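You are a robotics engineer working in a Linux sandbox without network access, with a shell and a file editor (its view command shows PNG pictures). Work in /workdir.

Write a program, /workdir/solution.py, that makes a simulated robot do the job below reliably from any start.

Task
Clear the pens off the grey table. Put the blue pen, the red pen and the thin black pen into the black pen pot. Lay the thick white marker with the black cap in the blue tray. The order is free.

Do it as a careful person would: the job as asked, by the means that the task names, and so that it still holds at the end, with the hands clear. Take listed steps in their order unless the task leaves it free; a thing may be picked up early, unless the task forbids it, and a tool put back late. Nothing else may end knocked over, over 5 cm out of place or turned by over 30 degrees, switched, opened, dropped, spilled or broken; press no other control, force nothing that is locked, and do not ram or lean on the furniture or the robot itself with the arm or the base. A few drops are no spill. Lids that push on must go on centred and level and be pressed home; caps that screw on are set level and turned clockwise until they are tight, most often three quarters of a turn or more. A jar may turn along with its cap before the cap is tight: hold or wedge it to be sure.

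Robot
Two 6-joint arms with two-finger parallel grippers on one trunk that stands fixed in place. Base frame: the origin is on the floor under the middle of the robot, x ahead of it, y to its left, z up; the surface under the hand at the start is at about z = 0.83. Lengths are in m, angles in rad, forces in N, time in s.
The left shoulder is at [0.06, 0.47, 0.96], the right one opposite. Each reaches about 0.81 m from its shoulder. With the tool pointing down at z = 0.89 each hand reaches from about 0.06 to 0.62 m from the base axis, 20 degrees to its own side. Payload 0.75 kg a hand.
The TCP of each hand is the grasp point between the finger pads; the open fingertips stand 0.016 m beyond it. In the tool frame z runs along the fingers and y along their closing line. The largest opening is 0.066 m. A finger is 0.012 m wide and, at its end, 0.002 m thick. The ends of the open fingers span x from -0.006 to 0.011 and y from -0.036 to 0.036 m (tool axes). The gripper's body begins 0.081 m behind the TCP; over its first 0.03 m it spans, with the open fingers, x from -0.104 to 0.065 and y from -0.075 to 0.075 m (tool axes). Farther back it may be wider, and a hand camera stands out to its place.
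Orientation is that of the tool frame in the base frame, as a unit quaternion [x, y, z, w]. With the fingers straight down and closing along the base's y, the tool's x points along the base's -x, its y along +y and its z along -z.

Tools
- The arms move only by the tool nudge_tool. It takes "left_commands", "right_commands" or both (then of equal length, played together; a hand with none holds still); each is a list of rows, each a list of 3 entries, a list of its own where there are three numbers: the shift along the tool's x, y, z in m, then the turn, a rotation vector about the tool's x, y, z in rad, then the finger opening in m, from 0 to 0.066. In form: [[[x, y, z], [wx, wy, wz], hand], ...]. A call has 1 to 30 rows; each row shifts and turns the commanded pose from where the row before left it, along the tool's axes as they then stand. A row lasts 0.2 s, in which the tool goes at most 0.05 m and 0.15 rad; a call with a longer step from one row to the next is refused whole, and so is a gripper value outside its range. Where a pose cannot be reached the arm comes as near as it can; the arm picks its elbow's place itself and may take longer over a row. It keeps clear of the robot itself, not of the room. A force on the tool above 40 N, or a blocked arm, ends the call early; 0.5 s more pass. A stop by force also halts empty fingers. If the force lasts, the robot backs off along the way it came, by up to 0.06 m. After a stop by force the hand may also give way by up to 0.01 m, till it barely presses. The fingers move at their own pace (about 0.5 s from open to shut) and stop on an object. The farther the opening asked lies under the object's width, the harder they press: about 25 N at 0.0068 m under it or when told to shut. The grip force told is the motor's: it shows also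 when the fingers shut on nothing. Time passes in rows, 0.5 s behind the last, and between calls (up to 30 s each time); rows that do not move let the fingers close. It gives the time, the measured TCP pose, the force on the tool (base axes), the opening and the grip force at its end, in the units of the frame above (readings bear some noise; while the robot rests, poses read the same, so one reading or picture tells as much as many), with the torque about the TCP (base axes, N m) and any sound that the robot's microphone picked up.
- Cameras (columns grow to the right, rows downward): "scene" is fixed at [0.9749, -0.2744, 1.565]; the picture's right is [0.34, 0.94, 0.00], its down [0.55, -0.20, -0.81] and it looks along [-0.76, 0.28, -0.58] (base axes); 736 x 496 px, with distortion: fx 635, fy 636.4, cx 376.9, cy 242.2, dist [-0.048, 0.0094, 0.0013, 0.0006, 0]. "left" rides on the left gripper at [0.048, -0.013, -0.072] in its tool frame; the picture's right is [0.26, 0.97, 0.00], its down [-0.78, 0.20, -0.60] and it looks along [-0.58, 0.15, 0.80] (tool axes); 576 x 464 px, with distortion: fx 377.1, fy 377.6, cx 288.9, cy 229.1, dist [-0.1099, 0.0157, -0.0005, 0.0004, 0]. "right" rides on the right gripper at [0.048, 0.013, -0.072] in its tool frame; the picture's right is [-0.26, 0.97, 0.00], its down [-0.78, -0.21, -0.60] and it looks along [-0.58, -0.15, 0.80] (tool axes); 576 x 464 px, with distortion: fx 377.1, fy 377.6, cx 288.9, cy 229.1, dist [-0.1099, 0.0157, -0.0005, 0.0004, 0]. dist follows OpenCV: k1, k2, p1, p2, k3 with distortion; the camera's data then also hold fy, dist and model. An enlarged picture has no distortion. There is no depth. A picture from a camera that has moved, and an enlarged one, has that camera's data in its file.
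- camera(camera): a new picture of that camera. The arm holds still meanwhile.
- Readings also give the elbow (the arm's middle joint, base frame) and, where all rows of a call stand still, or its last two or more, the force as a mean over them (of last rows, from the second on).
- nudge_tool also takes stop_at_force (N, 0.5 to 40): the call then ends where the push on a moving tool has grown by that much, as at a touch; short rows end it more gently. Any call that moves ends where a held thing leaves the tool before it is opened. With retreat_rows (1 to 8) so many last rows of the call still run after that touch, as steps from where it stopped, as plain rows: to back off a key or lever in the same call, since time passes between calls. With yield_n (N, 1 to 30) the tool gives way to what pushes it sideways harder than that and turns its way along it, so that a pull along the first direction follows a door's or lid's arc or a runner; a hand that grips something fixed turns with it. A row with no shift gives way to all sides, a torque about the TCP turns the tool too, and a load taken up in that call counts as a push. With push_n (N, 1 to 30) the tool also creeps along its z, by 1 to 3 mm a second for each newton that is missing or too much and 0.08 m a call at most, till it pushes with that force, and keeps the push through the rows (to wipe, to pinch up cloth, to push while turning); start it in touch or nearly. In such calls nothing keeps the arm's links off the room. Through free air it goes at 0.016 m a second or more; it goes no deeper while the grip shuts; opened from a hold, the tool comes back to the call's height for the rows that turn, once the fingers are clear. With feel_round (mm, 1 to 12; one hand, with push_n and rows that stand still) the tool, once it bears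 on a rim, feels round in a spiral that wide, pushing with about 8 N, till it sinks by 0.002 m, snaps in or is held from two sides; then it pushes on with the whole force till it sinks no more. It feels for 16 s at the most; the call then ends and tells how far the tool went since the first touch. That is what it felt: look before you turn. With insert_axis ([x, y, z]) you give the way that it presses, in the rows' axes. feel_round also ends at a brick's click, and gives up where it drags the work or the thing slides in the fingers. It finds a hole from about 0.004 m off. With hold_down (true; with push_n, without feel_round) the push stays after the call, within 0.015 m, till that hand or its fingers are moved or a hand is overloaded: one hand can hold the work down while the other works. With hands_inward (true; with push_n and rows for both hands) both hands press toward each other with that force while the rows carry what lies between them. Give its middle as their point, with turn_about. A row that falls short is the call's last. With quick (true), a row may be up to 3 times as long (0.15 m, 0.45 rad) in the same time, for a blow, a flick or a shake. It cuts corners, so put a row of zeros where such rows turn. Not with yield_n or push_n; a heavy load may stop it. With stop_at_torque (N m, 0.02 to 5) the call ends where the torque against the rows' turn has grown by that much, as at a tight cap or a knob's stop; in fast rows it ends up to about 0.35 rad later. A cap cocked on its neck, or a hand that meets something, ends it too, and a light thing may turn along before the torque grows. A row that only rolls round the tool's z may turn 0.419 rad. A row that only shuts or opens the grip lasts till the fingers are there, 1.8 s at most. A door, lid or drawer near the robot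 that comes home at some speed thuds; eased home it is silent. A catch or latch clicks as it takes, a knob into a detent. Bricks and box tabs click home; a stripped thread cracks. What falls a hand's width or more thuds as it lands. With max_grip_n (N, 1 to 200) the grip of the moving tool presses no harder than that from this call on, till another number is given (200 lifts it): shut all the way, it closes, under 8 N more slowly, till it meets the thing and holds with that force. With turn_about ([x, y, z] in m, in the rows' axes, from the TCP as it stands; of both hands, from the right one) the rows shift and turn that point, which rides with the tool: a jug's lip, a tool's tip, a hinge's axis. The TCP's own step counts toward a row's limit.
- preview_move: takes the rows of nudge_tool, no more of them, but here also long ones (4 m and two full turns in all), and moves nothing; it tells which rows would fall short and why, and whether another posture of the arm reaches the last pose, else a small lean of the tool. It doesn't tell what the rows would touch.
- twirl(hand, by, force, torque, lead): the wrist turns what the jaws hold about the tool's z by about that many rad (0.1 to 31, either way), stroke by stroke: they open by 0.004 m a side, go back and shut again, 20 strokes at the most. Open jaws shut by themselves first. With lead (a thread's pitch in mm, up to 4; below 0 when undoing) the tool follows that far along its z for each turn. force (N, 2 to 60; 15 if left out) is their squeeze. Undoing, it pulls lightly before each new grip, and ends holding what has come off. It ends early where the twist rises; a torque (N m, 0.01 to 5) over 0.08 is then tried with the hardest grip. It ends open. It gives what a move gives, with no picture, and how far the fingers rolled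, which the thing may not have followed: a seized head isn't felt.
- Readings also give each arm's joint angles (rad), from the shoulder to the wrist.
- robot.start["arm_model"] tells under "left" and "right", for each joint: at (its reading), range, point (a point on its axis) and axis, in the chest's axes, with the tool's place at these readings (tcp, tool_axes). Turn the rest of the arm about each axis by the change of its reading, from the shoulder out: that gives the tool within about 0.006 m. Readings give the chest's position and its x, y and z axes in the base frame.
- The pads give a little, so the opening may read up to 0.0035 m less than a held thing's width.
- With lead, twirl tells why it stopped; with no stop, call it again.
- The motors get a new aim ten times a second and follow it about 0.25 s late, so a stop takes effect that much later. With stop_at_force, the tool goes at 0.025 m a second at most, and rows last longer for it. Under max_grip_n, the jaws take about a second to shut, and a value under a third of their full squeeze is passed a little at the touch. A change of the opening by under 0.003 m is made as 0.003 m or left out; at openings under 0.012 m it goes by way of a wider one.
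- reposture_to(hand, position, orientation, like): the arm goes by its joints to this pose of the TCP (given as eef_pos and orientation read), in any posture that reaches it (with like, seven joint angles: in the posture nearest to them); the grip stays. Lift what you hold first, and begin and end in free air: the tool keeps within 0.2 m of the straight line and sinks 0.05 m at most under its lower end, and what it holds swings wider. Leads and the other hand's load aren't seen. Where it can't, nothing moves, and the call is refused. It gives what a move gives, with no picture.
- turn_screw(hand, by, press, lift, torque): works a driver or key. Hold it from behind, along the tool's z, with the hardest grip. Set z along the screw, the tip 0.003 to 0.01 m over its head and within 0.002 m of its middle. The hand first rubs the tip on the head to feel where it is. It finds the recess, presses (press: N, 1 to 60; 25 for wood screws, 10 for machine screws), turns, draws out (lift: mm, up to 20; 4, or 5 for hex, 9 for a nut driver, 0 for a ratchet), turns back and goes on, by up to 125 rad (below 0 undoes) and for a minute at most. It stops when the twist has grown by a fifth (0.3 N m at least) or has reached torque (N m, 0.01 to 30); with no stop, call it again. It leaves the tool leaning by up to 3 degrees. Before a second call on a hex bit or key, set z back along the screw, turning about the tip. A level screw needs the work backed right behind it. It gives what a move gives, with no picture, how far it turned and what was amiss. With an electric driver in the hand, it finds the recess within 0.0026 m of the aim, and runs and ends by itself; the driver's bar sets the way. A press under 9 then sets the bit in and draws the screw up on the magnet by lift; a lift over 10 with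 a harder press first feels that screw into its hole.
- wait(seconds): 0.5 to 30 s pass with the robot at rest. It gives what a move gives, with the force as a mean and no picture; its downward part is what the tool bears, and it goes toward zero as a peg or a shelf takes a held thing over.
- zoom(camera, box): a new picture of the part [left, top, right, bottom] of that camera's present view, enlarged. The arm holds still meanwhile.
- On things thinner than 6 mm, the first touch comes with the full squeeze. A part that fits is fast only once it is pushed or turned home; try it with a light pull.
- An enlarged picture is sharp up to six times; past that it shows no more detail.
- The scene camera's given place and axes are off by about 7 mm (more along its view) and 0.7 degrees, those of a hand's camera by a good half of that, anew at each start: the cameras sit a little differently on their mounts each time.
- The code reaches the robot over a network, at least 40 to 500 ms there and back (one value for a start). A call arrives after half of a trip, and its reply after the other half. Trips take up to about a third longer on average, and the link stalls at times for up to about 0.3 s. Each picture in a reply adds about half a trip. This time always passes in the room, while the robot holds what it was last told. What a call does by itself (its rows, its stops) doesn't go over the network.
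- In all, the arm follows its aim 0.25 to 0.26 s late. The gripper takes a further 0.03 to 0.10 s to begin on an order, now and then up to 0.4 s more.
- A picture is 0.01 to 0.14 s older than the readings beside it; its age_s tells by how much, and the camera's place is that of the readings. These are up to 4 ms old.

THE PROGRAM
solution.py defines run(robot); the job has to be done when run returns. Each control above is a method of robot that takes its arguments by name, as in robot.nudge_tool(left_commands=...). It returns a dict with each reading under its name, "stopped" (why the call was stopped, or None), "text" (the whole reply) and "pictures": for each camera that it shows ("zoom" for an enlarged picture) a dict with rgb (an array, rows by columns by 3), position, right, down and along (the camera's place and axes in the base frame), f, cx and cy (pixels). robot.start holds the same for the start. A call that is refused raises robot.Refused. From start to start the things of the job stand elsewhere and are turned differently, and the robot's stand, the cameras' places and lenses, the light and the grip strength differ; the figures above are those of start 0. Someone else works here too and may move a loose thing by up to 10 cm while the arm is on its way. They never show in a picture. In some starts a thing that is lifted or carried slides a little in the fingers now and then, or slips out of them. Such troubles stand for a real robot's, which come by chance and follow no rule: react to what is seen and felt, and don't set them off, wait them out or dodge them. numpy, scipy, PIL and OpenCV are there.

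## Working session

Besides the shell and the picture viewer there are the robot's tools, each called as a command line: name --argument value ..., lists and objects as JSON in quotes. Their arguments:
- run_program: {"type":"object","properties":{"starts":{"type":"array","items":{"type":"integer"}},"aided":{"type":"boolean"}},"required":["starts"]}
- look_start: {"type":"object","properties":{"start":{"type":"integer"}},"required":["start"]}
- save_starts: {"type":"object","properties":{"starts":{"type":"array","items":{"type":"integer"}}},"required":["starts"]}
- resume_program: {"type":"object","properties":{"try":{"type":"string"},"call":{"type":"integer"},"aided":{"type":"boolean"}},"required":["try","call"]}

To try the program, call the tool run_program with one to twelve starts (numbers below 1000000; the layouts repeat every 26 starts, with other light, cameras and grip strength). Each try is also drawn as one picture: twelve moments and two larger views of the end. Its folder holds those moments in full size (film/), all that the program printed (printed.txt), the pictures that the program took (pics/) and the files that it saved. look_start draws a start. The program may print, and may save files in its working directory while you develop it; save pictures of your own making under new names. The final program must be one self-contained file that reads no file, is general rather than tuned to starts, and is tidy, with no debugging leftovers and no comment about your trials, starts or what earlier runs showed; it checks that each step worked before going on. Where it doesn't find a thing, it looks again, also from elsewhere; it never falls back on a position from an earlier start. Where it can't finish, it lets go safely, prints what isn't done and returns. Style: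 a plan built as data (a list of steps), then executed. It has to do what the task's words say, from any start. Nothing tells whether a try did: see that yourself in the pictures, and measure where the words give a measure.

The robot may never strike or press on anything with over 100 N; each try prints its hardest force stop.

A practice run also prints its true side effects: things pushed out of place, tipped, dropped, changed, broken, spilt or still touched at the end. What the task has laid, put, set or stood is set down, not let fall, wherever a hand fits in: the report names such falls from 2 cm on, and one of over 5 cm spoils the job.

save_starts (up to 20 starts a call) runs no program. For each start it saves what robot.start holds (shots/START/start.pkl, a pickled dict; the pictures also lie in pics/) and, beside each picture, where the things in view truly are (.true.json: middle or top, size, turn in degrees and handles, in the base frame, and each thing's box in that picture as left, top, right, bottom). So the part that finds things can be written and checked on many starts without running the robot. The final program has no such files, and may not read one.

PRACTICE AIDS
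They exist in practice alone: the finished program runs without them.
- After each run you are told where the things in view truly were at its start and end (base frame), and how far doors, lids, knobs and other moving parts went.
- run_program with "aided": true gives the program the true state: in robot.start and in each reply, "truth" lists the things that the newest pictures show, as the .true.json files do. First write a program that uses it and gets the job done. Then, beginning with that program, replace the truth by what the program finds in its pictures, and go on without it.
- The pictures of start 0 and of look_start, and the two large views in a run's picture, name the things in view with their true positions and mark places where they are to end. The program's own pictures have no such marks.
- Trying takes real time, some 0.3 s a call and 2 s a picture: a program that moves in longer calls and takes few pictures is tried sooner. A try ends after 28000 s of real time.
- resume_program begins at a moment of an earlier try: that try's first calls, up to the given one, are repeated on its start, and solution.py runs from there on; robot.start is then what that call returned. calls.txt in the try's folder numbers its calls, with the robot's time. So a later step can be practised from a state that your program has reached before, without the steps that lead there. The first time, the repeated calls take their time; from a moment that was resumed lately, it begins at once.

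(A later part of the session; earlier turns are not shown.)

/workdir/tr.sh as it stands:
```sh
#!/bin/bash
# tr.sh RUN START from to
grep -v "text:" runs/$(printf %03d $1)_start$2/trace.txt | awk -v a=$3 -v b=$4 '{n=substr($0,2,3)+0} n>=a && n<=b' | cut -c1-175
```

```bash
cd /workdir && cat src/d_see.py
```

```text
# ---------------------------------------------------------------- pictures

SEARCH_AREA = ((0.15, 0.68), (-0.68, 0.56))
UNKNOWN = 0.3  # Evidence runs up to 1 for a full match; what is hidden counts this much.


class View:
    """A picture without distortion, as maps of features that are NaN where the view is blocked."""

    def __init__(self, picture):
        self.origin = np.array(picture["position"], float)
        self.axes = np.column_stack([picture["right"], picture["down"], picture["along"]])
        self.focal, self.middle = picture["f"], np.array([picture["cx"] + 20, picture["cy"] + 20])
        lens = np.array([[self.focal, 0, picture["cx"]],
                         [0, picture.get("fy", self.focal), picture["cy"]], [0, 0, 1]], float)
        pinhole = np.array([[self.focal, 0, self.middle[0]], [0, self.focal, self.middle[1]], [0, 0, 1]])
        rows, columns = picture["rgb"].shape[:2]
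        maps = cv2.initUndistortRectifyMap(lens, np.array(picture.get("dist", np.zeros(5)), float), None,
                                           pinhole, (columns + 40, rows + 40), cv2.CV_32FC1)
        smooth = cv2.GaussianBlur(picture["rgb"].astype(np.float32), (0, 0), 0.6)
        self.colour = np.log(cv2.remap(smooth, *maps, cv2.INTER_LINEAR, borderValue=(np.nan,) * 3) + 10)
        red, green, blue = self.colour.transpose(2, 0, 1)
        most, least = self.colour.max(2), self.colour.min(2)
        self.maps = {"red": red - np.maximum(green, blue), "blue": blue - red,
                     "white": least, "black": 0.5 * least - 1.5 * most}

    def pixels(self, points):
        seen = (points - self.origin).astype(np.float32) @ self.axes.astype(np.float32)
        return seen[..., :2] * (self.focal / np.maximum(seen[..., 2:], 1e-3)) + self.middle.astype(np.float32)

    def sample(self, feature, points):
        where = np.clip(self.pixels(points).reshape(-1, 2), -9, 9999).astype(np.float32)
        block = np.resize(where, (len(where) // 1024 + 1, 1024, 2))
        values = cv2.remap(self.maps[feature], block, None, cv2.INTER_LINEAR, borderValue=np.nan)
        return values.ravel()[:len(where)].reshape(points.shape[:-1])

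    def evidence(self, feature, contrast, inside, outside):
        """How far the feature is stronger at the inside points than at the outside points."""
        step = (self.sample(feature, inside) - self.sample(feature, outside)) / contrast
        return np.nan_to_num(np.tanh(1.5 * np.maximum(step, -0.2)), nan=UNKNOWN)

    def stands_out(self, feature, contrast, lines, inner, outer):
        """The evidence for a band along each line: stronger than the ground on both its sides."""
        sides = [self.evidence(feature, contrast, lines + side * inner, lines + side * outer) for side in (1, -1)]
        return (0.7 * np.minimum(*sides) + 0.3 * np.maximum(*sides)).mean(1)

    def grain(self, points):
        """The width of a pixel at these points."""
        return np.linalg.norm(points - self.origin, axis=-1) / self.focal

    def hide(self, points, margin, features=None):
        """Block out the convex hull of the points, and a margin of pixels round it."""
        points = points[(points - self.origin) @ self.axes[:, 2] > 0.015]
        if len(points) > 2:
            corners = self.pixels(points)
            corners /= np.maximum(np.linalg.norm(corners, axis=1, keepdims=True) / 15000, 1)
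            hull = cv2.convexHull(corners.astype(np.int32))
            mask = np.zeros(self.colour.shape[:2], np.uint8)
            cv2.fillConvexPoly(mask, hull, 1)
            cv2.polylines(mask, [hull], True, 1, 2 * margin + 1)
            for feature in features or self.maps:
                self.maps[feature][mask > 0] = np.nan

    def hide_balls(self, balls, margin=4):
        ring = circle(12)[:, :2] @ self.axes[:, :2].T
        for *centre, radius in balls:
            if (centre - self.origin) @ self.axes[:, 2] > radius:
                self.hide(centre + ring * radius, margin)

    def note_change(self, before):
        """Add a map of what has changed since an earlier view from nearly the same place."""
        earlier = np.nan_to_num(before.colour + np.nanmedian((self.colour - before.colour)[::4, ::4], (0, 1)))
        window = np.ones((3, 3), np.uint8)
        change = np.maximum(self.colour - cv2.dilate(earlier, window), cv2.erode(earlier, window) - self.colour)
        blocked = np.isnan(self.maps["white"] + before.maps["white"])
        self.maps["change"] = np.where(blocked, np.nan, change.max(2).clip(0)).astype(np.float32)


def table_grid(spacing, z):
    x, y = np.meshgrid(*(np.arange(low, high, spacing) for low, high in SEARCH_AREA))
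    return np.column_stack([x.ravel(), y.ravel(), np.full(x.size, z)])


def climb(score, starts, spread, rounds=9, keep=10, children=40):
    """The best parameters near the starts, by random steps that shrink as the match is tightened."""
    chance = np.random.default_rng(0)
    best = np.atleast_2d(starts)
    for turn in range(rounds):
        steps = chance.normal(size=(keep * children, len(spread))) * spread * 0.72 ** turn
        cloud = np.vstack([best, np.resize(best, steps.shape) + steps])
        values = score(cloud, max(0.0, 1 - turn / (rounds - 4)))
        best = cloud[np.argsort(-values)[:keep]]
    return best[0], float(values.max())


def distinct(places, values, count, apart):
    """Indices of the best few places that lie apart."""
    chosen, values = [], values.copy()
    while len(chosen) < count and np.isfinite(values).any():
        chosen.append(np.argmax(values))
        values[np.linalg.norm((places - places[chosen[-1]])[:, :2], axis=1) < apart] = -np.inf
    return chosen


def finger_corners(opening, side):
    """Corners of a finger's end, of its root and of its carrier in the tool frame."""
    return np.array([[x, side * (opening / 2 + y), z]
                     for z, xs, ys in ((0.0145, (-0.001, 0.0075), (0.0, 0.004)),
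                                       (-0.045, (-0.019, 0.0195), (0.005, 0.03)),
                                       (-0.06, (-0.022, 0.022), (0.005, 0.03)))
                     for x in xs for y in ys])


def camera_offset(view, arm):
    """How far a hand's camera sits from its stated place, from the outline of the open fingers."""
    edges, outward = [], []
    for side in (1, -1):
        corners = finger_corners(arm.width, side)
        for first, normal in ((0, [-1, -side, 0]), (3, [1, side, 0])):
            edges += [corners[first] + (corners[first + 4] - corners[first]) * share
                      for share in np.linspace(0.03, 0.4, 10)]
            outward += [normal] * 10
    edges, outward = arm.tcp + np.array(edges) @ arm.axes.T, np.array(outward) @ arm.axes.T

    def score(offsets, slack):
        points, reach = edges - (offsets @ view.axes.T)[:, None], outward * (0.0004 + 0.0015 * slack)
        return (view.evidence("black", 0.6, points - reach, points + reach).mean(1)
                - 0.01 * np.sum((offsets / 0.003) ** 2, axis=1))

    offset, value = climb(score, np.zeros(3), np.full(3, 0.002))
    return arm.axes.T @ view.axes @ offset, value


# ---------------------------------------------------------------- finding pens and the marker

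@dataclass(frozen=True)
class Kind:
    """A kind of stick. Places along it count from its middle toward the point or the cap."""
    name: str
    length: float
    radius: float
    sections: tuple  # The barrel and the black part, each as (feature, full contrast, from, to).
    steps: tuple  # The barrel's feature ends sharply: (full contrast, at this place, and at this).


def pen_kind(colour, contrast, grip_contrast, last_step):
    return Kind(f"{colour} pen", PEN_LENGTH, PEN_RADIUS,
                ((colour, contrast, -0.060, 0.019), ("black", grip_contrast, 0.023, 0.053)),
                (contrast, -0.0625, last_step))


RED_PEN, BLUE_PEN = pen_kind("red", 0.5, 0.45, 0.021), pen_kind("blue", 0.5, 0.45, 0.021)
BLACK_PEN = pen_kind("black", 0.3, 0.3, 0.056)
MARKER = Kind("marker", MARKER_LENGTH, MARKER_RADIUS,
              (("white", 0.3, -0.058, 0.016), ("black", 0.6, 0.022, 0.064)), (1.0, -0.061, 0.019))
PENS = (RED_PEN, BLUE_PEN, BLACK_PEN)


@dataclass
class Stick:
    """A pen or the marker where it was seen."""
    kind: Kind
    centre: np.ndarray
    direction: np.ndarray
    score: float = 0.0

    def balls(self):
        along = np.linspace(-0.5, 0.5, 25)[:, None] * (self.kind.length - 2 * self.kind.radius)
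        return np.column_stack([self.centre + along * self.direction, np.full(25, self.kind.radius)])

    def lies_like(self, other, within):
        return length((self.centre - other.centre)[:2]) < within and abs(self.direction @ other.direction) > 0.985


def stick_score(view, kind, centres, directions, slack, spacing=0.004):
    """How well the picture shows such a stick at each pose: each section stands out from both
    its sides, the barrel ends where it should, and nothing of the sort goes on beyond the ends."""
    across = unit(np.cross(directions, centres - view.origin))
    facing = np.cross(directions, across) * kind.radius
    margin = (np.maximum(1.2 * view.grain(centres), 0.0012) + slack * 0.003)[:, None, None]
    inner = across[:, None] * np.maximum(kind.radius - margin, 0.2 * kind.radius)
    outer = across[:, None] * (kind.radius + 1.4 * margin)

    def axis(places, lift=0.0):
        return (centres + lift * facing)[:, None] + np.asarray(places)[:, None] * directions[:, None]

    barrel, black = (view.stands_out(feature, contrast, axis(np.linspace(a, b, int((b - a) / spacing) + 2)),
                                     inner, outer) for feature, contrast, a, b in kind.sections)
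    steps, overrun = [], []
    for way, place, sections in zip((-1, 1), kind.steps[1:], (kind.sections, kind.sections[1:])):
        line = axis([place] * 6, 0.9) + across[:, None] * kind.radius * np.resize([-0.45, 0, 0.45], (6, 1))
        reach = way * directions[:, None] * (margin * np.repeat([1, 2], 3)[:, None] + slack * 0.002)
        steps.append(view.evidence(kind.sections[0][0], kind.steps[0], line - reach, line + reach).mean(1))
        beyond = axis(way * (kind.length / 2 + np.array([0.008, 0.016, 0.024]) + slack * 0.006))
        going_on = [view.stands_out(feature, contrast, beyond, inner, outer) for feature, contrast, _, _ in sections]
        overrun.append(np.maximum(np.max(going_on, 0) - UNKNOWN, 0))
    return (0.35 * barrel + 0.15 * black + 0.15 * np.minimum(barrel, black)
            + 0.2 * np.mean(steps, 0) + 0.15 * np.min(steps, 0) - 0.4 * np.sum(overrun, 0))


def clutter(view, kind, centres, directions):
    """The share of the ground round each pose that isn't plain."""
    half = kind.length / 2
    spots = [(along, side * (kind.radius + gap)) for along in np.linspace(-half, half, 7)
             for side in (1, -1) for gap in (0.011, 0.015, 0.02, 0.026)]
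    spots += [(end * (half + gap), side) for end in (1, -1) for gap in (0.012, 0.025)
              for side in np.linspace(-0.016, 0.016, 9)]
    along, side = np.array(spots).T[..., None]
    points = centres[:, None] + along * directions[:, None] + side * np.cross(directions, UP)[:, None]
    shade = view.sample("blue" if kind == BLUE_PEN else "black", points)
    usual = np.sort(shade, axis=1)[np.arange(len(shade)), np.isfinite(shade).sum(1) // 2 - 1]
    return np.nan_to_num(np.clip(np.abs(shade - usual[:, None]) / 0.15 - 1, 0, 1), nan=0.1).mean(1)


def black_pen_merit(view, stick):
    """What speaks for the black pen, and not a shadow or a groove: a near and open sight of it, its full
    width, no bright stripe beside it, and no bearing straight from the scene camera, as upright edges have."""
    along, aside = np.linspace(-0.11, 0.11, 56), np.linspace(-0.032, 0.032, 65)
    across = unit(np.cross(stick.direction, stick.centre - view.origin))
    patch = view.sample("black", stick.centre + along[:, None, None] * stick.direction + aside[:, None] * across)
    middle = np.ma.masked_invalid(patch[np.abs(along) < 0.06])
    profile = (np.ma.median(middle, 0) - np.ma.median(middle[:, np.abs(aside) > 0.012])).filled(0.0)
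    stripe = np.clip(-profile[np.abs(aside) > 0.006].min(), 0, 0.5)
    band = profile[np.abs(aside) < 0.0125].clip(1e-3)
    thin = np.clip((9.5 - band.sum() / band.max()) / 3, 0, 1)
    skew = np.cross(unit((stick.centre - view.origin) * [1, 1, 0]), stick.direction)[2]
    upright = np.exp(-(skew / 0.14) ** 4) * (view.origin[2] > TABLE_Z + 0.45)
    hidden = np.isnan(patch).mean()
    return 0.35 - 200 * view.grain(stick.centre) - 0.45 * hidden - 0.8 * stripe - 0.25 * (thin + upright)


def stick_guesses(view, kind):
    """The likeliest rough poses of such a stick on the table."""
    cells = table_grid(0.012, TABLE_Z + kind.radius)
    cells = cells[np.linalg.norm(cells - view.origin, axis=1) < 3 * (view.origin[2] - TABLE_Z)]
    grid = cells[:, None] + np.array(list(product(range(4), range(4), [0]))) * 0.003
    ring = circle(8)[:, :2] @ view.axes[:, :2].T * (2.2 * kind.radius)
    centres = []
    for feature, contrast, a, b in kind.sections:
        steps = view.sample(feature, grid)[..., None] - view.sample(feature, grid[..., None, :] + ring)
        strength = np.sort(np.clip(np.nan_to_num(steps / contrast), 0, 2))[..., 2:6].mean(2)
        centres += [grid[cell, strength[cell].argmax()] - circle(40) * (a + b) / 2
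                    for cell in np.argsort(-strength.max(1))[:400] if strength[cell].max() > 0.2]
    if not centres:
        return []
    centres, directions = np.vstack(centres), np.tile(circle(40), (len(centres), 1))
    values = stick_score(view, kind, centres, directions, 1, 0.014) - 0.7 * clutter(view, kind, centres, directions)
    return [Stick(kind, centres[index], directions[index])
            for index in distinct(centres + 0.05 * directions, values, 8, 0.02)]


def fit_stick(view, guess, hand=None, trust=0.0, blur=1.0):
    """The stick near a guess, to which trust holds it. For a hand's camera, hand is the TCP: the
    table's height is known there within some millimetres, and its slope within some degrees."""
    kind, yaw = guess.kind, bearing(guess.direction)
    level = TABLE_Z + kind.radius
    frame = np.array([heading(yaw), heading(yaw + np.pi / 2)])
    leeway = [0.02 if kind == BLACK_PEN else 0.008, 0.012]

    def poses(values):
        turn, stretch, slope = values[:, 2:].T
        centres = at_height(guess.centre, level) + values[:, :2] @ frame
        directions = heading(yaw + turn) * np.cos(slope)[:, None] + UP * np.sin(slope)[:, None]
        return view.origin + (centres - view.origin) * (1 + stretch[:, None]), directions

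    def score(values, slack):
        centres, directions = poses(values)
        match = stick_score(view, kind, centres, directions, slack * blur)
        if hand is None:
            return match
        along = np.sum(((hand - centres) * directions)[:, :2], axis=1).clip(-0.07, 0.07)
        nearest = centres + directions * along[:, None]
        play = 0.005 + 0.05 * np.linalg.norm((nearest - hand)[:, :2], axis=1)
        strayed = np.column_stack([(centres - guess.centre) @ frame.T / leeway, values[:, 2] / 0.07])
        return match - 0.015 * (((nearest[:, 2] - level) / play) ** 2 + (values[:, 4] / 0.06) ** 2
                                + trust * np.sum(strayed ** 2, axis=1))

    loose = 0 if hand is None else 1
    best, value = climb(score, np.zeros(5), np.array([0.006, 0.006, 0.07, 0.04 * loose, 0.04 * loose]),
                        rounds=9 + 3 * loose)
    centres, directions = poses(best[None])
    return Stick(kind, centres[0], directions[0], value)


def align_near_end(view, stick):
    """The stick slid along itself, till its nearer end lies where its sharp outline ends in a close
    view. The fit by colour alone may take the soft shadow beyond that end for more of the stick."""
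    view.maps["sharp"] = np.hypot(*np.gradient(cv2.GaussianBlur(view.maps["white"], (0, 0), 0.8)))
    near = stick.direction * np.sign(stick.direction @ (view.origin - stick.centre))
    across = unit(np.cross(near, stick.centre - view.origin)) * np.linspace(-0.006, 0.006, 25)[:, None]
    shifts = np.arange(-0.036, 0.009, 0.001)
    rungs = stick.centre + (stick.kind.length / 2 + shifts)[:, None, None] * near + across
    sharp = np.fmax.reduce(view.sample("sharp", rungs), axis=1).clip(0.06, 0.14) - 0.1
    shift = shifts[np.argmax(np.cumsum(np.nan_to_num(sharp) - 0.002 * np.sign(shifts)))]
    return Stick(stick.kind, stick.centre + shift * near, stick.direction, stick.score)


def stick_candidates(view, kind, hand=None):
    sticks = [fit_stick(view, guess, hand) for guess in stick_guesses(view, kind)]
    for stick in sticks:
        stick.score -= 0.7 * clutter(view, kind, stick.centre[None], stick.direction[None])[0]
        if kind == BLACK_PEN:
            stick.score += black_pen_merit(view, stick)
    return sticks


# ---------------------------------------------------------------- finding the table, the pot and the tray

def front_edge(view, low, high):
    """Points along the table's front edge, where it turns bright between these x, or None."""
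    y = np.linspace(*SEARCH_AREA[1], 100)

    def line(values):
        return np.stack(np.broadcast_arrays(values[:, :1] + values[:, 1:] * y, y, TABLE_Z), -1)

    def score(values, slack):
        reach = np.array([0.004 + 0.002 * slack, 0, 0])
        step = view.sample("white", line(values) + reach) - view.sample("white", line(values) - reach)
        return np.nansum(np.clip(step, -0.5, 0.5), axis=1) / (0.5 * np.isfinite(step).sum(1) + 3)

    guesses = np.array(list(product(np.arange(low, high, 0.003), np.linspace(-0.1, 0.1, 15))))
    best, value = climb(score, guesses[np.argmax(score(guesses, 1))], np.array([0.002, 0.01]))
    return line(best[None])[0] if value > 0.45 else None


def pot_score(view, feet, slack):
    """How well the picture shows the pot standing on each of these points."""
    toward = view.origin - feet
    azimuth = np.arctan2(toward[:, 1], toward[:, 0])[:, None]
    graze = np.arccos(np.minimum(POT_RADIUS / np.linalg.norm(toward[:, :2], axis=1), 0.9))[:, None]
    margin = (np.maximum(1.5 * view.grain(feet), 0.0012) + slack * 0.006)[:, None, None]
    fan, ladder = np.linspace(-1, 1, 11), np.linspace(0.1, 0.9, 6) * POT_HEIGHT

    def edge(angles, heights, inside, outside, contrast=0.5):
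        radial, axis = heading(angles), feet[:, None] + UP * np.asarray(heights)[..., None]
        return view.evidence("black", contrast, axis + radial * (POT_RADIUS + inside),
                             axis + radial * (POT_RADIUS + outside)).mean(1)

    foot = edge(azimuth + fan * graze, 0.0, -1.5 * margin, 1.5 * margin)
    walls = [edge(azimuth + side * graze + 0 * ladder, ladder, -margin, margin) for side in (1, -1)]
    far_rim = edge(azimuth + np.pi + fan * 1.3, POT_HEIGHT, -0.002 - 1.5 * margin, 1.5 * margin)
    mouth = edge(azimuth + fan * 1.2, POT_HEIGHT, -0.002 - 1.5 * margin, -0.001, contrast=0.3)
    lip = edge(azimuth + np.pi + fan * 1.3, POT_HEIGHT, -0.002 - 1.5 * margin, -0.001, contrast=0.3)
    return 0.3 * foot + 0.15 * np.sum(walls, 0) + 0.2 * np.maximum(far_rim, lip) + 0.2 * mouth


def fit_pot(view, near=None, reach=0.13):
    """The middle of the pot's foot, anywhere or near a given place, or None if it isn't shown."""
    grid = table_grid(0.008, TABLE_Z)
    if near is not None:
        grid = grid[np.linalg.norm((grid - near)[:, :2], axis=1) < reach]

    def feet(values):
        places = np.column_stack([values[:, :2], np.full(len(values), TABLE_Z)])
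        return view.origin + (places - view.origin) * (1 + values[:, 2:])

    def score(values, slack):
        return pot_score(view, feet(values), slack) - 0.01 * ((feet(values)[:, 2] - TABLE_Z) / 0.01) ** 2

    fits = [climb(score, [*guess[:2], 0], np.array([0.005, 0.005, 0.015]))
            for guess in grid[distinct(grid, pot_score(view, grid, 1), 4, 0.02)]]
    best, value = max(fits, key=lambda fit: fit[1], default=(None, 0))
    return feet(best[None])[0] if value > 0.55 else None


@dataclass
class Tray:
    centre: np.ndarray
    yaw: float  # Of its long side.

    def room(self, points):
        """How far all the points lie inside its walls."""
        within = np.abs((points - self.centre) @ spin(UP * self.yaw))[:, :2]
        return np.min([TRAY_LENGTH / 2, TRAY_WIDTH / 2] - within)

    def balls(self):
        """Balls along its walls."""
        corners = np.array([[1, 1], [1, -1], [-1, -1], [-1, 1], [1, 1]]) * [TRAY_LENGTH / 2, TRAY_WIDTH / 2]
        walls = np.vstack([np.linspace(a, b, 22) for a, b in zip(corners, corners[1:])])
        points = self.centre + walls @ spin(UP * self.yaw).T[:2] + UP * (TRAY_HEIGHT - 0.006)
        return np.column_stack([points, np.full(len(points), 0.006)])


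def tray_score(view, poses, slack):
    """How well the picture shows the blue tray at each pose (x, y, yaw of its long side)."""
    centres = poses * [1, 1, 0] + UP * TABLE_Z
    margin = (np.maximum(2 * view.grain(centres), 0.005) + slack * 0.014)[:, None, None]
    edges = []
    for quarter in range(4):
        out, along = (heading(poses[:, 2] + turns * np.pi / 2)[:, None] for turns in (quarter, quarter + 1))
        depth, breadth = (TRAY_WIDTH, TRAY_LENGTH) if quarter % 2 else (TRAY_LENGTH, TRAY_WIDTH)
        edge = centres[:, None] + out * depth / 2 + along * breadth * np.linspace(-0.42, 0.42, 8)[:, None]
        edge = edge + UP * TRAY_HEIGHT * (np.sum((edge - view.origin) * out, axis=2, keepdims=True) > 0)
        edges.append(view.evidence("blue", 0.4, edge - out * margin, edge + out * margin).mean(1))
    return np.mean(edges, 0)


def fit_tray(view, former=None):
    """The blue tray, or None if it isn't shown. The former one stands if it matches nearly as well."""
    grid = table_grid(0.015, TABLE_Z)
    blue = np.nan_to_num(view.sample("blue", grid), nan=np.inf)
    grid = grid[blue > np.percentile(np.append(blue[np.isfinite(blue)], 0), 20) + 0.2]
    guesses = np.array([[x, y, yaw] for x, y, _ in grid for yaw in np.arange(15) * np.pi / 15] + [[0.0] * 3])
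    fits = [climb(lambda poses, slack: tray_score(view, poses, slack), guess, np.array([0.01, 0.01, 0.1]))
            for guess in guesses[distinct(guesses, tray_score(view, guesses, 1), 3, 0.03)]]
    best, value = max(fits, key=lambda fit: fit[1])
    if former and tray_score(view, np.array([[*former.centre[:2], former.yaw]]), 0)[0] > value - 0.15:
        return former
    return Tray(at_height(best, TABLE_Z), best[2]) if value > 0.55 else None


# ---------------------------------------------------------------- a pen over the pot

def newcomer_score(view, starts, directions, places, slack):
    """How well something as thin as a pen has come into the view at these places along each line."""
    across = unit(np.cross(directions, starts - view.origin))[:, None] * PEN_RADIUS
    return view.stands_out("change", 0.25, starts[:, None] + places[:, None] * directions[:, None],
                           0.4 * across, (1.6 + slack) * across)


@dataclass
class Sighting:
    """A held pen as one view shows it."""
    eye: np.ndarray
    tip: np.ndarray
    swing: float  # How far it has swung on between the fingers.
    match: float


def fit_hanging_pen(view, pinch, axes, slant, hang):
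    """A pen that has just been lowered: it hangs this far from the pinch, at about this slant to the tool."""
    spread = np.array([0.018, 0.018, 0.012, 0.15, 0.05])

    def lines(values):
        angle = slant + values[:, 3]
        down = unit(np.column_stack([-np.cos(angle), values[:, 4], np.sin(angle)])) @ axes.T
        return pinch + values[:, :3] + hang * down, -down

    def match(values, slack):
        return (newcomer_score(view, *lines(values), np.linspace(0.006, 0.06, 12), slack)
                - 0.5 * newcomer_score(view, *lines(values), np.linspace(-0.025, 0.0, 6), slack))

    def score(values, slack):
        strayed = (values / spread) ** 2
        return match(values, slack) - 0.012 * np.delete(strayed, 3, 1).sum(1) - 0.05 * np.log1p(strayed[:, 3])

    guesses = np.random.default_rng(0).normal(size=(12000, 5)) * spread
    guesses[::2, 3] *= 4
    best, _ = climb(score, guesses[np.argsort(-score(guesses, 1))[:10]], 0.4 * spread, rounds=11)
    return Sighting(view.origin, lines(best[None])[0][0], best[3], match(best[None], 0)[0])


def locate_tip(expected, sightings):
    """The place that best agrees with the expected one, which is surest in height, and with the sightings.
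    These are surer sideways than upward, where the tip fades into the dark pot and the pen seems short."""
    rows, misses = [np.eye(3) / [0.025, 0.025, 0.008]], [np.zeros(3)]
    for sighting in sightings:
        ray = unit(sighting.tip - sighting.eye)
        sideways = unit(np.cross(ray, UP))
        upward = np.cross(sideways, ray)
        rows.append(np.array([sideways / 0.004, upward / 0.008]) * np.clip((sighting.match - 0.55) / 0.3, 0, 1))
        misses.append(rows[-1] @ (sighting.tip - 0.004 * upward - expected))
    return expected + np.linalg.lstsq(np.vstack(rows), np.concatenate(misses), rcond=None)[0]


def leaning_pen_score(view, pot):
    """How well the view shows that a pen has come to lean on the pot's rim."""
    top, skew = (grid.ravel() for grid in np.meshgrid(np.arange(72) * np.pi / 36, np.linspace(-1.3, 1.3, 13)))
    rims = pot + heading(top) * (POT_RADIUS - 0.008) + UP * POT_HEIGHT
    feet = pot - heading(top + skew) * (POT_RADIUS - 0.006) + UP * POT_FLOOR
    return newcomer_score(view, rims, unit(rims - feet), np.linspace(-0.012, 0.022, 8), 0.3).max()
```

```bash
cd /workdir && ./tr.sh 24 144 165 250
```

```text
[168 287.8] watch_pot [2, 2] [0, -31]
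[168 287.8] leaning_pen_score 1.00
[168 287.8] leaning_pen_score 0.99
[169 287.8] lies_about None False
[172 299.8] survey scene | mark [361, -466, 839] -49 0.87 | pot [292, 74, 831] tray [360, -453] edge 244
[174 308.7] calibrate [-9, -56] pot [292, 74]
[174 308.7] survey left | mark [295, -627, 777] 106 0.52 | blac [365, 205, 838] 86 0.89 | pot [292, 74, 831] tray [360, -453] edge 244
[174 308.7] choose_grasp left az 266 tilt 35 roll 0 reach 43 open 40
[176 314.3] calibrate [-9, -56] pot [292, 74]
[176 314.3] survey left | blac [370, 201, 836] -93 0.97 | pot [286, 61, 829] tray [360, -453] edge 244
[176 314.3] choose_grasp left az -93 tilt 35 roll 0 reach 43 open 40
[179 320.6] calibrate [-9, -56] pot [292, 74]
[179 320.6] track blac [372, 210, 838] -94 0.81 moved [2, 9, 2] reach 50 aside -1 below 27
[186 328.9] feel_down dz -1.9 lag 10.6 F [-0.6, 5.7, 16.5]
[190 332.0] calibrate [-9, -56] pot [292, 74]
[190 332.0] track blac [372, 215, 839] -93 0.85 moved [0, 5, 1] reach 37 aside 0 below -3
[191 334.1] set_fingers 0 -> 8.0 F [8.0, -1.8, 3.0]
[200 351.7] watch_pot [-1, -8] [-1, -37]
[200 351.7] fit_hanging_pen tip [291, 77, 971] swing 0 match 1.01
[200 351.7] fit_hanging_pen tip [291, 65, 973] swing -1 match 0.92
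[200 351.7] locate_tip 2 sightings, expected [297, 78, 975] off [-6, -9, -3]
[212 367.8] feel_down dz 9.4 lag 13.6 F [0.2, -4.3, 11.0]
[218 371.9] let_go at [293, 82, 956] [1.2, 4.9, -1.5] pot [292, 74, 831]
[219 374.7] set_fingers 26 -> 26.0 F [0.6, 2.0, -1.2]
[226 392.1] leaning_pen_score 0.44
[226 392.1] landed_in_pot False
[226 392.1] >>> Could not put the black pen into the pen pot: the pot is not where it was.
[227 392.1] survey scene | mark [361, -466, 839] -49 0.87 | pot [292, 72, 832] tray [360, -453] edge 246
[227 392.1] lies_about mark [361, -466, 839] -49 0.87 False
[229 392.1] survey scene | mark [361, -467, 839] -49 0.87 | pot [292, 70, 833] tray [359, -453] edge 246
[231 407.8] calibrate [-9, -56] pot [292, 70]
[231 407.8] survey left | mark [346, -482, 826] -50 0.74 | pot [286, 58, 823] tray [359, -453] edge 241
[233 414.1] calibrate [-9, -56] pot [292, 70]
[233 414.1] survey left |  | pot [292, 70, 833] tray [359, -453] edge 241
[236 427.6] calibrate [-9, -56] pot [292, 70]
[236 427.6] survey right | mark [371, -453, 847] -49 0.72 | pot [292, 70, 833] tray [359, -453] edge 241
[238 435.2] calibrate [-9, -56] pot [292, 70]
[238 435.2] survey right |  | pot [295, 66, 831] tray [359, -453] edge 241
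[241 450.9] calibrate [-9, -56] pot [292, 70]
[241 450.9] survey left |  | pot [295, 66, 829] tray [359, -453] edge 241
[243 457.4] calibrate [-9, -56] pot [292, 70]
[243 457.4] survey left |  | pot [284, 66, 825] tray [359, -453] edge 241
[246 468.6] calibrate [-9, -56] pot [292, 70]
[246 468.6] survey right |  | pot [292, 70, 833] tray [359, -453] edge 241
[248 474.4] calibrate [-9, -56] pot [292, 70]
[248 474.4] survey right |  | pot [295, 66, 830] tray [359, -453] edge 241
[248 474.4] >>> Could not put the black pen into the pen pot: the black pen or its place was not found.
[250 485.3] survey scene | mark [361, -466, 839] -49 0.87 | pot [292, 73, 831] tray [360, -453] edge 246
[250 485.3] lies_about mark [361, -466, 839] -49 0.87 False
```

```bash
cd /workdir && ./tr.sh 24 144 0 168 | grep -E "survey|calibrate|watch_pot|track|let_go|leaning"; ls runs/024_start144; cat runs/024_start144/*.txt | head -0; cat pe.py
```

```text
[  3   9.8] survey scene | mark [313, -21, 839] -89 0.77 | red  [453, -103, 835] 142 0.83 | blue [487, 334, 835] -91 0.74 | pot [301, 127, 832] tray [368, -397] edge 254
[  4   9.8] survey scene | mark [313, -21, 839] -89 0.77 | red  [453, -103, 835] 142 0.82 | blue [487, 334, 835] -91 0.74 | pot [301, 127, 831] tray [368, -397] edge 255
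[  6  25.3] calibrate [-8, -52] pot [293, 75]
[  6  25.3] survey right | mark [305, -76, 840] -86 0.77 | blue [477, 293, 826] -89 0.72 | blac [377, 231, 819] -93 0.56 | pot [290, 65, 834] tray [360, -449] edge 243
[  8  30.4] calibrate [-8, -52] pot [293, 75]
[  8  30.4] survey right | mark [304, -75, 840] -86 0.82 | red  [448, -151, 833] 142 0.49 | blue [479, 308, 822] -90 0.70 | blac [369, 219, 831] -90 0.70 | pot [289, 65, 835] 
[ 11  36.9] calibrate [-9, -53] pot [292, 75]
[ 11  36.9] track mark [304, -75, 839] -87 0.78 moved [0, 0, -1] reach 6 aside 2 below 38
[ 28  54.5] calibrate [-8, -53] pot [293, 74]
[ 28  54.5] track mark [305, -75, 841] -86 0.80 moved [1, 0, 2] reach 5 aside -7 below -2
[ 44  76.6] let_go at [362, -452, 857] [-2.6, 0.3, -0.3] pot [293, 74, 831]
[ 50  88.6] survey scene | mark [361, -463, 839] -49 0.87 | red  [444, -156, 835] 141 0.82 | blue [478, 280, 835] -91 0.74 | pot [293, 74, 832] tray [360, -450] edge 244
[ 52  88.6] survey scene | mark [361, -463, 839] -49 0.87 | red  [444, -156, 835] 142 0.82 | blue [478, 281, 835] -91 0.74 | pot [293, 76, 831] tray [360, -450] edge 244
[ 54 105.5] calibrate [-8, -53] pot [294, 76]
[ 54 105.5] survey right | red  [446, -156, 835] 140 0.89 | pot [294, 76, 831] tray [360, -450] edge 244
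[ 57 112.3] calibrate [-8, -53] pot [294, 76]
[ 57 112.3] track red  [446, -156, 836] 141 0.84 moved [0, 0, 1] reach 62 aside -1 below 32
[ 68 123.8] calibrate [-8, -53] pot [294, 76]
[ 68 123.8] track red  [446, -156, 837] 141 0.80 moved [0, 0, 1] reach 43 aside 0 below 1
[ 79 145.9] watch_pot [-9, -15] [-1, -36]
[105 174.5] let_go at [285, 63, 946] [-0.2, -6.6, 0.0] pot [294, 76, 831]
[112 190.8] watch_pot [-8, -13] [-2, -34]
[112 190.8] leaning_pen_score 1.00
[112 190.8] leaning_pen_score 0.66
[116 202.8] survey scene | mark [362, -463, 839] -49 0.87 | blue [479, 280, 835] -91 0.74 | pot [293, 70, 833] tray [360, -450] edge 246
[118 213.3] calibrate [-9, -55] pot [292, 68]
[118 213.3] survey left | blue [464, 250, 836] -93 0.83 | pot [292, 68, 833] tray [359, -452] edge 246
[121 220.9] calibrate [-9, -56] pot [292, 68]
[121 220.9] track blue [466, 249, 836] -92 0.77 moved [3, -2, 1] reach 61 aside -1 below 32
[132 232.5] calibrate [-9, -56] pot [292, 67]
[132 232.5] track blue [467, 249, 837] -93 0.73 moved [1, 0, 0] reach 41 aside 3 below 1
[142 252.5] watch_pot [2, 1] [-1, -33]
[162 275.4] let_go at [291, 66, 951] [0.0, 3.9, -0.9] pot [292, 67, 833]
[168 287.8] watch_pot [2, 2] [0, -31]
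[168 287.8] leaning_pen_score 1.00
[168 287.8] leaning_pen_score 0.99
calls.txt
film
film.png
log.pkl
pics
printed.txt
solution.py
trace.txt
"""errors of the pot's estimate: at insertion; by near hand views; raw scene"""
import glob,pickle,numpy as np,re,sys
mm=lambda x:np.round(np.array(x)*1000).astype(int).tolist()
A=[];H=[];S=[];TR=[]
for d in sorted(glob.glob('runs/*/log.pkl')):
    if int(d[5:8])<int(sys.argv[1]): continue
    L=pickle.load(open(d,'rb')); tab=None; true=None; first=True
    for i,e in enumerate(L):
        P=[t for t in e['truth'] or [] if t['name']=='pen pot']; T=[t for t in e['truth'] or [] if t['name']=='blue tray']
        if P: true=np.array(P[0]['centre'])
        if 'table' in e:
            new=e['table']['pot']
            if new is not None and true is not None and e['tag'].endswith('survey'):
                c=e['kw']['camera']
                if c=='scene' and first:
                    first=False; eye=np.array(e['pictures']['scene']['position']); r=true-eye; u=r*[1,1,0]/np.linalg.norm(r[:2])
                    S.append(((new-true)@u*1000,np.cross(u,new-true)[2]*1000,np.degrees(np.arctan2(eye[2]-.83,np.linalg.norm(r[:2]))),np.linalg.norm(r),d[5:-8]))
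                elif c!='scene' and tab and tab['pot'] is not None and np.linalg.norm(new-tab['pot'])>0 and abs(new[2]-tab['pot'][2])>0: H.append((np.linalg.norm((new-true)[:2])*1000,np.linalg.norm((true-e['state'][c+'_eef_pos'])[:2])*1000))
            tab=e['table']
        if e['tag'].endswith('watch_pot') and e['name']=='camera' and L[i-1]['tag'].endswith('stand_in_pot') and tab['pot'] is not None: A.append((np.linalg.norm((tab['pot']-true)[:2])*1000,d[5:-8]))
a=np.array([x[0] for x in A]); print('at insertion',len(a),np.round(np.percentile(a,[50,75,90,95,99,100])),sorted({x[1] for x in A if x[0]>25}))
H=np.array(H)
for lo,hi in((0,150),(150,200),(200,300)):
    h=H[(H[:,1]>lo)&(H[:,1]<=hi),0]; print('hand',lo,hi,len(h),np.round(np.percentile(h,[50,75,90,95,100])))
s=np.array([x[:4] for x in S]); print('scene along sd %.0f aside sd %.0f'%(s[:,0].std(),s[:,1].std()))
for x in sorted(S,key=lambda x:-np.hypot(x[0],x[1]))[:10]: print('  %.0f %.0f elev %.0f dist %.2f %s'%x)
```

```bash
cd /workdir && cat src/log.py; cat ed.py; cat rp.py | head -40; ./tr.sh 24 147 0 260 | grep -vE "calibrate"
```

```text
# ---- development only
import pickle, traceback, sys, functools, time
_out=open('trace.txt','w'); _print=print; _spy=None
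def T(*a):
    _print('[%3d %5.1f]'%(len(_spy.log)-1,_spy.state['time_s']),*a,file=_out,flush=True)
def print(*a): T('>>>',*a); _print(*a)
def mm(x): return np.round(np.asarray(x)*1000).astype(int).tolist()
class Spy:
    def __init__(s,robot):
        s._r=robot; s.start=robot.start; s.Refused=robot.Refused; s.log=[]; s.state={}
        s.keep('start',{},robot.start)
    def keep(s,name,kw,r):
        if 'left_eef_pos' in r: s.state={k:v for k,v in r.items() if k not in('pictures','text','truth','arm_model')}
        pics={c:{**p,'rgb':cv2.imencode('.png',p['rgb'])[1]} for c,p in r.get('pictures',{}).items()}
        f=sys._getframe(); names=[]
        while f: names.append(f.f_code.co_name); f=f.f_back
        tag='/'.join(n for n in names[::-1] if n in vars(Job) and n[0]!='_' or n in('track','survey','feel_down','ease_off'))
        s.log.append(dict(name=name,tag=tag,kw={k:v for k,v in kw.items() if 'commands' not in k},state=s.state,pictures=pics,truth=r.get('truth'),text=r.get('text','')))
        for line in r.get('text','').split('\n'):
            if name=='nudge_tool' and not line.strip().startswith(('stops so','time_s','left','right','chest')): T('     text:',line[:200])
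    def __getattr__(s,name):
        f=getattr(s._r,name)
        def call(**kw):
            r=f(**kw); s.keep(name,kw,r); return r
        return call
def wrap(owner,name,show):
    f=owner[name] if isinstance(owner,dict) else getattr(owner,name)
    def g(*a,**k):
        r=f(*a,**k); T(name,show(r,*a,**k)); return r
    owner.__setitem__(name,g) if isinstance(owner,dict) else setattr(owner,name,g)
def S(s): return 'None' if s is None else '%s %s %.0f %.2f'%(s.kind.name[:4],mm(s.centre),np.degrees(bearing(s.direction)),s.score)
import copy
def keepstate(t): _spy.log[-1]['table']=copy.deepcopy(dict(pot=t.pot,edge=t.edge,tray=t.tray and (t.tray.centre,t.tray.yaw),sticks={k.name:(s.centre,s.direction,s.score) for k,s in t.sticks.items()},placed=[k.name for k in t.placed],mounts=dict(t.mounts),scene_error=t.scene_error))
wrap(Table,'survey',lambda r,t,c,*a,**k:(keepstate(t),'%s | %s | pot %s tray %s edge %s'%(c,' | '.join(S(s) for s in r.values()),t.pot is not None and mm(t.pot),t.tray and mm(t.tray.centre[:2]),t.edge and mm(t.edge)))[1])
def _tr(r,t,arm,s,trust):
    keepstate(t); _spy.log[-1]['prior']=(s.kind.name,s.centre,s.direction)
    if r is None: return 'LOST'
    o=r.centre-arm.tcp-arm.axes@PINCH; d=r.direction*np.sign(r.direction@-arm.axes[:,0]); n=o-(o@d)*d
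    return '%s moved %s reach %d aside %d below %d'%(S(r),mm(r.centre-s.centre),mm(o@d),mm(o@np.cross(UP,d)),mm(-n[2]))
_t0=Table.track
def _t1(t,arm,s,trust,least_match):
    try: r=_t0(t,arm,s,trust,least_match)
    except Trouble: T('track',_tr(None,t,arm,s,trust)); raise
    T('track',_tr(r,t,arm,s,trust)); return r
Table.track=_t1
wrap(Table,'calibrate',lambda r,t,*a:'%s pot %s'%(mm(t.scene_error[:2]),t.pot is not None and mm(t.pot[:2])))
wrap(globals(),'choose_grasp',lambda g,*a,**k:'%s az %.0f tilt %.0f roll %.0f reach %d open %d'%(g.side,np.degrees(g.azimuth),np.degrees(g.tilt),np.degrees(g.roll),mm(g.reach),mm(g.opening)))
wrap(globals(),'fit_hanging_pen',lambda r,*a:'tip %s swing %.0f match %.2f'%(mm(r.tip),np.degrees(r.swing),r.match))
wrap(globals(),'locate_tip',lambda r,e,s:'%d sightings, expected %s off %s'%(len(s),mm(e),mm(r-e)))
wrap(Job,'watch_pot',lambda r,j,*a:' '.join('None' if p is None else str(mm((p-j.table.pot)[:2])) for p in r[1]))
wrap(Job,'landed_in_pot',lambda r,*a:'%s'%r)
wrap(Job,'lies_about',lambda r,j,s:'%s %s'%(S(s),r))
wrap(globals(),'leaning_pen_score',lambda r,*a:'%.2f'%r)
wrap(Arm,'set_fingers',lambda r,a,o:'%d -> %.1f F %s'%(mm(o),a.width*1000,_spy.state[a.side+'_wrist_force']))
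wrap(Arm,'feel_down',lambda r,a,e,**k:'dz %.1f lag %.1f F %s'%((a.tcp[2]-e)*1000,(a.tcp[2]-a.aim[0][2])*1000,_spy.state[a.side+'_wrist_force']))
_lg=Job.let_go
def _letgo(j,o):
    a=j.arms[j.held.side]; T('let_go at',mm(a.tcp),_spy.state[a.side+'_wrist_force'],'pot',mm(j.table.pot)); _lg(j,o)
Job.let_go=_letgo
_run=run
def run(robot):
    global _spy
    _spy=Spy(robot)
    try: _run(_spy)
    except Exception: print(traceback.format_exc())
    finally: T('end'); _print('calls',len(_spy.log),'time',_spy.state['time_s']); pickle.dump(_spy.log,open('log.pkl','wb'))
def sub(f,a,b):
    f='src/'+f+'.py'; s=open(f).read(); assert s.count(a)==1,(f,a[:60],s.count(a)); open(f,'w').write(s.replace(a,b))
def between(f,a,b,new):
    f='src/'+f+'.py'; s=open(f).read(); i=s.index(a); j=s.index(b,i) if b else len(s); open(f,'w').write(s[:i]+new+s[j:])
import sys,glob,pickle,re,numpy as np,cv2,importlib
sys.path.insert(0,'tmp'); import final as F
from lg import pic
mm=lambda x:np.round(np.array(x)*1000).astype(int).tolist()
class Fake:
    def __init__(s,L,i):
        s.L=L; s.i=i; s.start={**L[i]['state'],'pictures':{'scene':pic(L[0],'scene')}}
    def camera(s,camera,**k):
        e=s.L[s.i]; s.i+=1; return {'pictures':{c:pic(e,c) for c in e['pictures']}}
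    zoom=camera
def table_at(L,i):
    r=Fake(L,i); arms={h:F.Arm(r,h) for h in F.SHOULDER}
    for a in arms.values(): a.opening=a.width if a.width>.02 else 0.0
    t=F.Table(r,arms); st=[e['table'] for e in L[:i] if 'table' in e][-1]
    t.pot,t.edge,t.mounts,t.scene_error=st['pot'],st['edge'],dict(st['mounts']),st['scene_error']
    t.placed={k for k in (*F.PENS,F.MARKER) if k.name in st['placed']}; t.pot_filled=bool(t.placed-{F.MARKER})
    return t
def hovers(runs):
    for d in sorted(sum([glob.glob(f'runs/{int(r):03d}_*') for r in runs],[])):
        L=pickle.load(open(d+'/log.pkl','rb'))
        for l in open(d+'/trace.txt').read().split('\n'):
            m=re.search(r'choose_grasp (\w+) .* tilt (\d+)',l)
            if m: h,tilt=m[1],int(m[2])
            m=re.search(r'track (\w+) .* reach (-?\d+)',l)
            if m: kind,reach=m[1],int(m[2])
            m=re.match(r'\[ *(\d+).*fit_hanging_pen (\d)',l)
            if m:
                i=int(m[1]); a=i-1 if L[i]['name']=='zoom' else i
                b=max(j for j in range(a) if L[j]['name']=='camera')
                s=L[i]['state']; p=np.array(s[h+'_eef_pos']); A=F.Rotation.from_quat(s[h+'_orientation']).as_matrix()
                T=[t for x in L[a:i+1] for t in (x['truth'] or []) if t['name']=='pen' and t['centre'][2]>.97]
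                P=[t for x in L[a:i+1] for t in (x['truth'] or []) if t['name']=='pen pot']
                if not T: continue
                t=T[0]; y,e=np.radians([t['yaw'],t['tilt']]); c=np.array(t['centre'])
                ds=[np.array([sx*np.cos(y)*np.cos(e),sx*np.sin(y)*np.cos(e),-abs(np.sin(e))]) for sx in(1,-1)]
                dd=max(ds,key=lambda q:q@(c-p-A@F.PINCH))
                yield dict(name='%s/%d'%(d[5:].replace('_start','s'),i),L=L,before=b,after=a,hand=h,obs=L[a]['kw']['camera'],tilt=np.radians(tilt),reach=reach/1e3,kind=kind,tcp=p,axes=A,tip=c+dd*.071,down=dd,pot=F.at_height(P[0]['centre'],.83))
if __name__=='__main__':
    for H in hovers(sys.argv[1:]):
        t=table_at(H['L'],H['after']); V=t.pot_views(H['obs']); P=[F.fit_pot(v,t.pot) for v in V]
[  3   6.8] survey scene | mark [332, -208, 839] -84 0.63 | red  [201, -189, 835] -94 0.78 | blue [225, 100, 835] 119 0.77 | blac [393, 217, 835] -161 0.53 | pot [373, -8, 827
[  4   6.8] survey scene | mark [332, -208, 839] -84 0.63 | red  [201, -189, 835] -94 0.77 | blue [225, 100, 835] 119 0.77 | blac [393, 217, 835] -161 0.52 | pot [373, -7, 826
[  4   6.8] choose_grasp right az -84 tilt 15 roll 0 reach 0 open 48
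[  6  19.8] survey right | mark [373, -170, 838] -83 0.66 | red  [237, -146, 830] -95 0.63 | pot [409, 31, 826] tray [342, -392] edge 168
[  6  19.8] choose_grasp right az -83 tilt 15 roll 0 reach 0 open 48
[  8  25.2] survey right | mark [371, -167, 838] -84 0.80 | red  [237, -142, 830] -95 0.74 | blac [382, -150, 843] 99 0.55 | pot [409, 31, 826] tray [342, -392] edge 168
[  8  25.2] choose_grasp right az -84 tilt 15 roll 0 reach 0 open 48
[ 11  32.0] track LOST
[ 11  32.0] >>> Could not lay the marker in the blue tray: the marker is no longer in front of the fingers.
[ 15  37.5] survey scene | mark [434, -198, 839] -71 0.75 | red  [236, -151, 835] -94 0.77 | blue [261, 137, 835] 119 0.77 | blac [435, 257, 835] 19 0.53 | pot [409, 31, 826] 
[ 15  37.5] choose_grasp right az 119 tilt 25 roll 0 reach 43 open 40
[ 17  46.8] survey right | blue [264, 148, 837] 116 0.88 | pot [410, 34, 826] tray [345, -389] edge 203
[ 17  46.8] choose_grasp right az 116 tilt 25 roll 0 reach 43 open 40
[ 20  52.0] track blue [258, 145, 836] 116 0.82 moved [-6, -3, -1] reach 60 aside 5 below 31
[ 28  58.8] feel_down dz 0.4 lag 11.7 F [6.3, 9.5, 13.8]
[ 34  62.9] track blue [257, 143, 837] 115 0.80 moved [-1, -2, 0] reach 40 aside 5 below 0
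[ 35  64.2] set_fingers 0 -> 8.7 F [-7.1, -13.3, 0.2]
[ 44  76.9] watch_pot [11, -26] [4, 2]
[ 44  76.9] fit_hanging_pen tip [410, 37, 985] swing 1 match 0.98
[ 44  76.9] fit_hanging_pen tip [369, 21, 964] swing -5 match 0.36
[ 44  76.9] locate_tip 1 sightings, expected [411, 30, 979] off [0, 5, 0]
[ 58  90.9] feel_down dz 6.5 lag 18.1 F [0.2, 4.1, 10.9]
[ 65  94.9] let_go at [404, 31, 952] [1.4, -1.7, 0.7] pot [407, 33, 826]
[ 66  96.7] set_fingers 26 -> 25.8 F [1.3, -0.6, 2.1]
[ 72 106.9] watch_pot [11, -28] [3, 1]
[ 72 106.9] leaning_pen_score 1.00
[ 72 106.9] leaning_pen_score 1.00
[ 73 106.9] lies_about None False
[ 76 117.8] survey scene | mark [432, -195, 839] -71 0.76 | red  [235, -148, 835] -94 0.77 | blac [427, 258, 835] -161 0.52 | pot [407, 32, 827] tray [341, -389] edge 200
[ 76 117.8] choose_grasp left az 19 tilt 35 roll 0 reach 43 open 40
[ 78 126.4] survey left | blac [433, 254, 839] -162 1.00 | pot [407, 32, 827] tray [341, -389] edge 200
[ 78 126.4] choose_grasp left az 18 tilt 35 roll 0 reach 43 open 40
[ 81 133.2] track blac [428, 253, 835] -162 0.86 moved [-5, 0, -5] reach 55 aside 3 below 37
[ 87 138.6] feel_down dz -0.8 lag 12.2 F [-6.0, -2.7, 16.4]
[ 91 141.1] track blac [422, 255, 835] -162 0.89 moved [-6, 2, 0] reach 37 aside 2 below -1
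[ 92 142.6] set_fingers 0 -> 8.1 F [0.8, -2.0, 0.9]
[102 159.6] watch_pot [14, 8] [4, 2]
[102 159.6] fit_hanging_pen tip [421, 29, 957] swing 1 match 1.03
[102 159.6] fit_hanging_pen tip [413, 36, 958] swing -3 match 1.05
[102 159.6] locate_tip 2 sightings, expected [414, 31, 957] off [6, 8, -7]
[118 175.1] feel_down dz 2.9 lag 18.5 F [1.1, -4.3, 11.8]
[125 179.2] let_go at [398, 22, 952] [-1.9, 5.8, 0.3] pot [407, 32, 827]
[126 180.9] set_fingers 26 -> 26.1 F [-0.5, 2.9, 0.8]
[132 191.0] watch_pot [15, 10] [5, 2]
[132 191.0] leaning_pen_score 1.00
[132 191.0] leaning_pen_score 1.00
[133 191.0] lies_about None False
[136 201.2] survey scene | mark [432, -195, 839] -71 0.75 | red  [234, -148, 835] -95 0.77 | pot [408, 34, 825] tray [342, -389] edge 200
[136 201.2] choose_grasp left az -95 tilt 35 roll 0 reach 43 open 40
[138 211.8] survey left | red  [234, -165, 842] -93 0.88 | pot [408, 34, 825] tray [342, -389] edge 201
[138 211.8] choose_grasp left az -93 tilt 35 roll 0 reach 43 open 40
[141 217.2] track red  [237, -159, 841] -92 0.81 moved [3, 6, -1] reach 56 aside 0 below 31
[149 224.1] feel_down dz 0.2 lag 12.3 F [-2.8, 6.3, 9.5]
[154 227.3] track red  [236, -158, 840] -93 0.78 moved [-1, 2, -1] reach 36 aside -3 below 1
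[155 228.8] set_fingers 0 -> 8.4 F [-0.8, -0.1, -0.3]
[156 230.8] >>> Could not put the red pen into the pen pot: the left arm was halted: stopped in row 4 (left hand): the held thing left the tool; the commanded pose is now the 
[156 230.8] let_go at [239, -101, 915] [-1.4, 3.3, -0.9] pot [408, 29, 825]
[157 231.8] set_fingers 40 -> 40.0 F [-0.7, 1.0, 0.8]
[160 238.7] survey scene | mark [432, -200, 839] -71 0.75 | red  [238, -138, 835] -94 0.81 | pot [409, 29, 825] tray [344, -395] edge 200
[161 238.7] survey scene | mark [432, -200, 839] -71 0.75 | red  [239, -138, 835] -95 0.82 | pot [409, 29, 825] tray [344, -395] edge 199
[161 238.7] choose_grasp right az -71 tilt 15 roll 0 reach 0 open 48
[163 252.4] survey right | mark [439, -195, 838] -74 0.82 | pot [409, 29, 825] tray [344, -395] edge 199
[163 252.4] choose_grasp right az -74 tilt 15 roll 0 reach 0 open 48
[166 257.5] track mark [439, -197, 835] -74 0.62 moved [0, -3, -3] reach 13 aside 1 below 33
[172 262.8] feel_down dz 0.3 lag 9.0 F [-4.4, -1.7, 10.6]
[181 269.3] track mark [438, -198, 836] -74 0.60 moved [-1, -1, 1] reach -5 aside 4 below 2
[182 271.4] set_fingers 0 -> 15.7 F [-0.1, -0.3, 0.0]
[194 288.0] feel_down dz 2.2 lag 7.1 F [1.4, -3.1, 17.1]
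[197 290.4] let_go at [340, -388, 857] [-6.7, -1.6, -1.7] pot [410, 30, 825]
[198 291.2] set_fingers 30 -> 29.6 F [-3.0, -0.6, -1.1]
[202 297.3] survey scene | red  [240, -137, 835] -95 0.82 | pot [410, 30, 825] tray [342, -394] edge 203
[204 304.6] survey left | mark [353, -447, 843] 98 0.63 | red  [249, -163, 831] -92 0.72 | pot [418, 17, 831] tray [343, -395] edge 203
[204 304.6] >>> Could not lay the marker in the blue tray: the marker does not lie in the tray.
[207 312.3] survey scene | red  [240, -138, 835] -95 0.81 | pot [410, 29, 825] tray [346, -396] edge 203
[207 312.3] choose_grasp right az 85 tilt 35 roll 0 reach 43 open 40
[209 319.5] survey right | red  [244, -130, 836] -96 0.86 | pot [410, 29, 825] tray [346, -396] edge 204
[209 319.5] choose_grasp right az 84 tilt 15 roll 0 reach 43 open 40
[212 324.4] track red  [240, -129, 835] -96 0.83 moved [-4, 1, -1] reach 51 aside 6 below 36
[218 329.7] feel_down dz 0.1 lag 9.3 F [-1.1, -4.4, 23.5]
[222 332.1] track red  [239, -130, 836] -96 0.84 moved [-1, -1, 1] reach 43 aside 0 below 0
[223 333.7] set_fingers 0 -> 8.1 F [2.1, 1.7, 0.5]
[232 347.8] watch_pot [11, -20] [3, 1]
[232 347.8] fit_hanging_pen tip [421, 28, 985] swing 1 match 0.99
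[232 347.8] fit_hanging_pen tip [415, 33, 976] swing 0 match 0.15
[232 347.8] locate_tip 1 sightings, expected [415, 33, 976] off [6, -6, 1]
[249 364.4] feel_down dz -1.7 lag 18.7 F [0.3, -2.9, 10.8]
[256 368.4] let_go at [398, 33, 944] [0.0, 1.2, 0.9] pot [410, 29, 825]
[257 370.4] set_fingers 26 -> 26.1 F [1.8, 5.1, 2.0]
```

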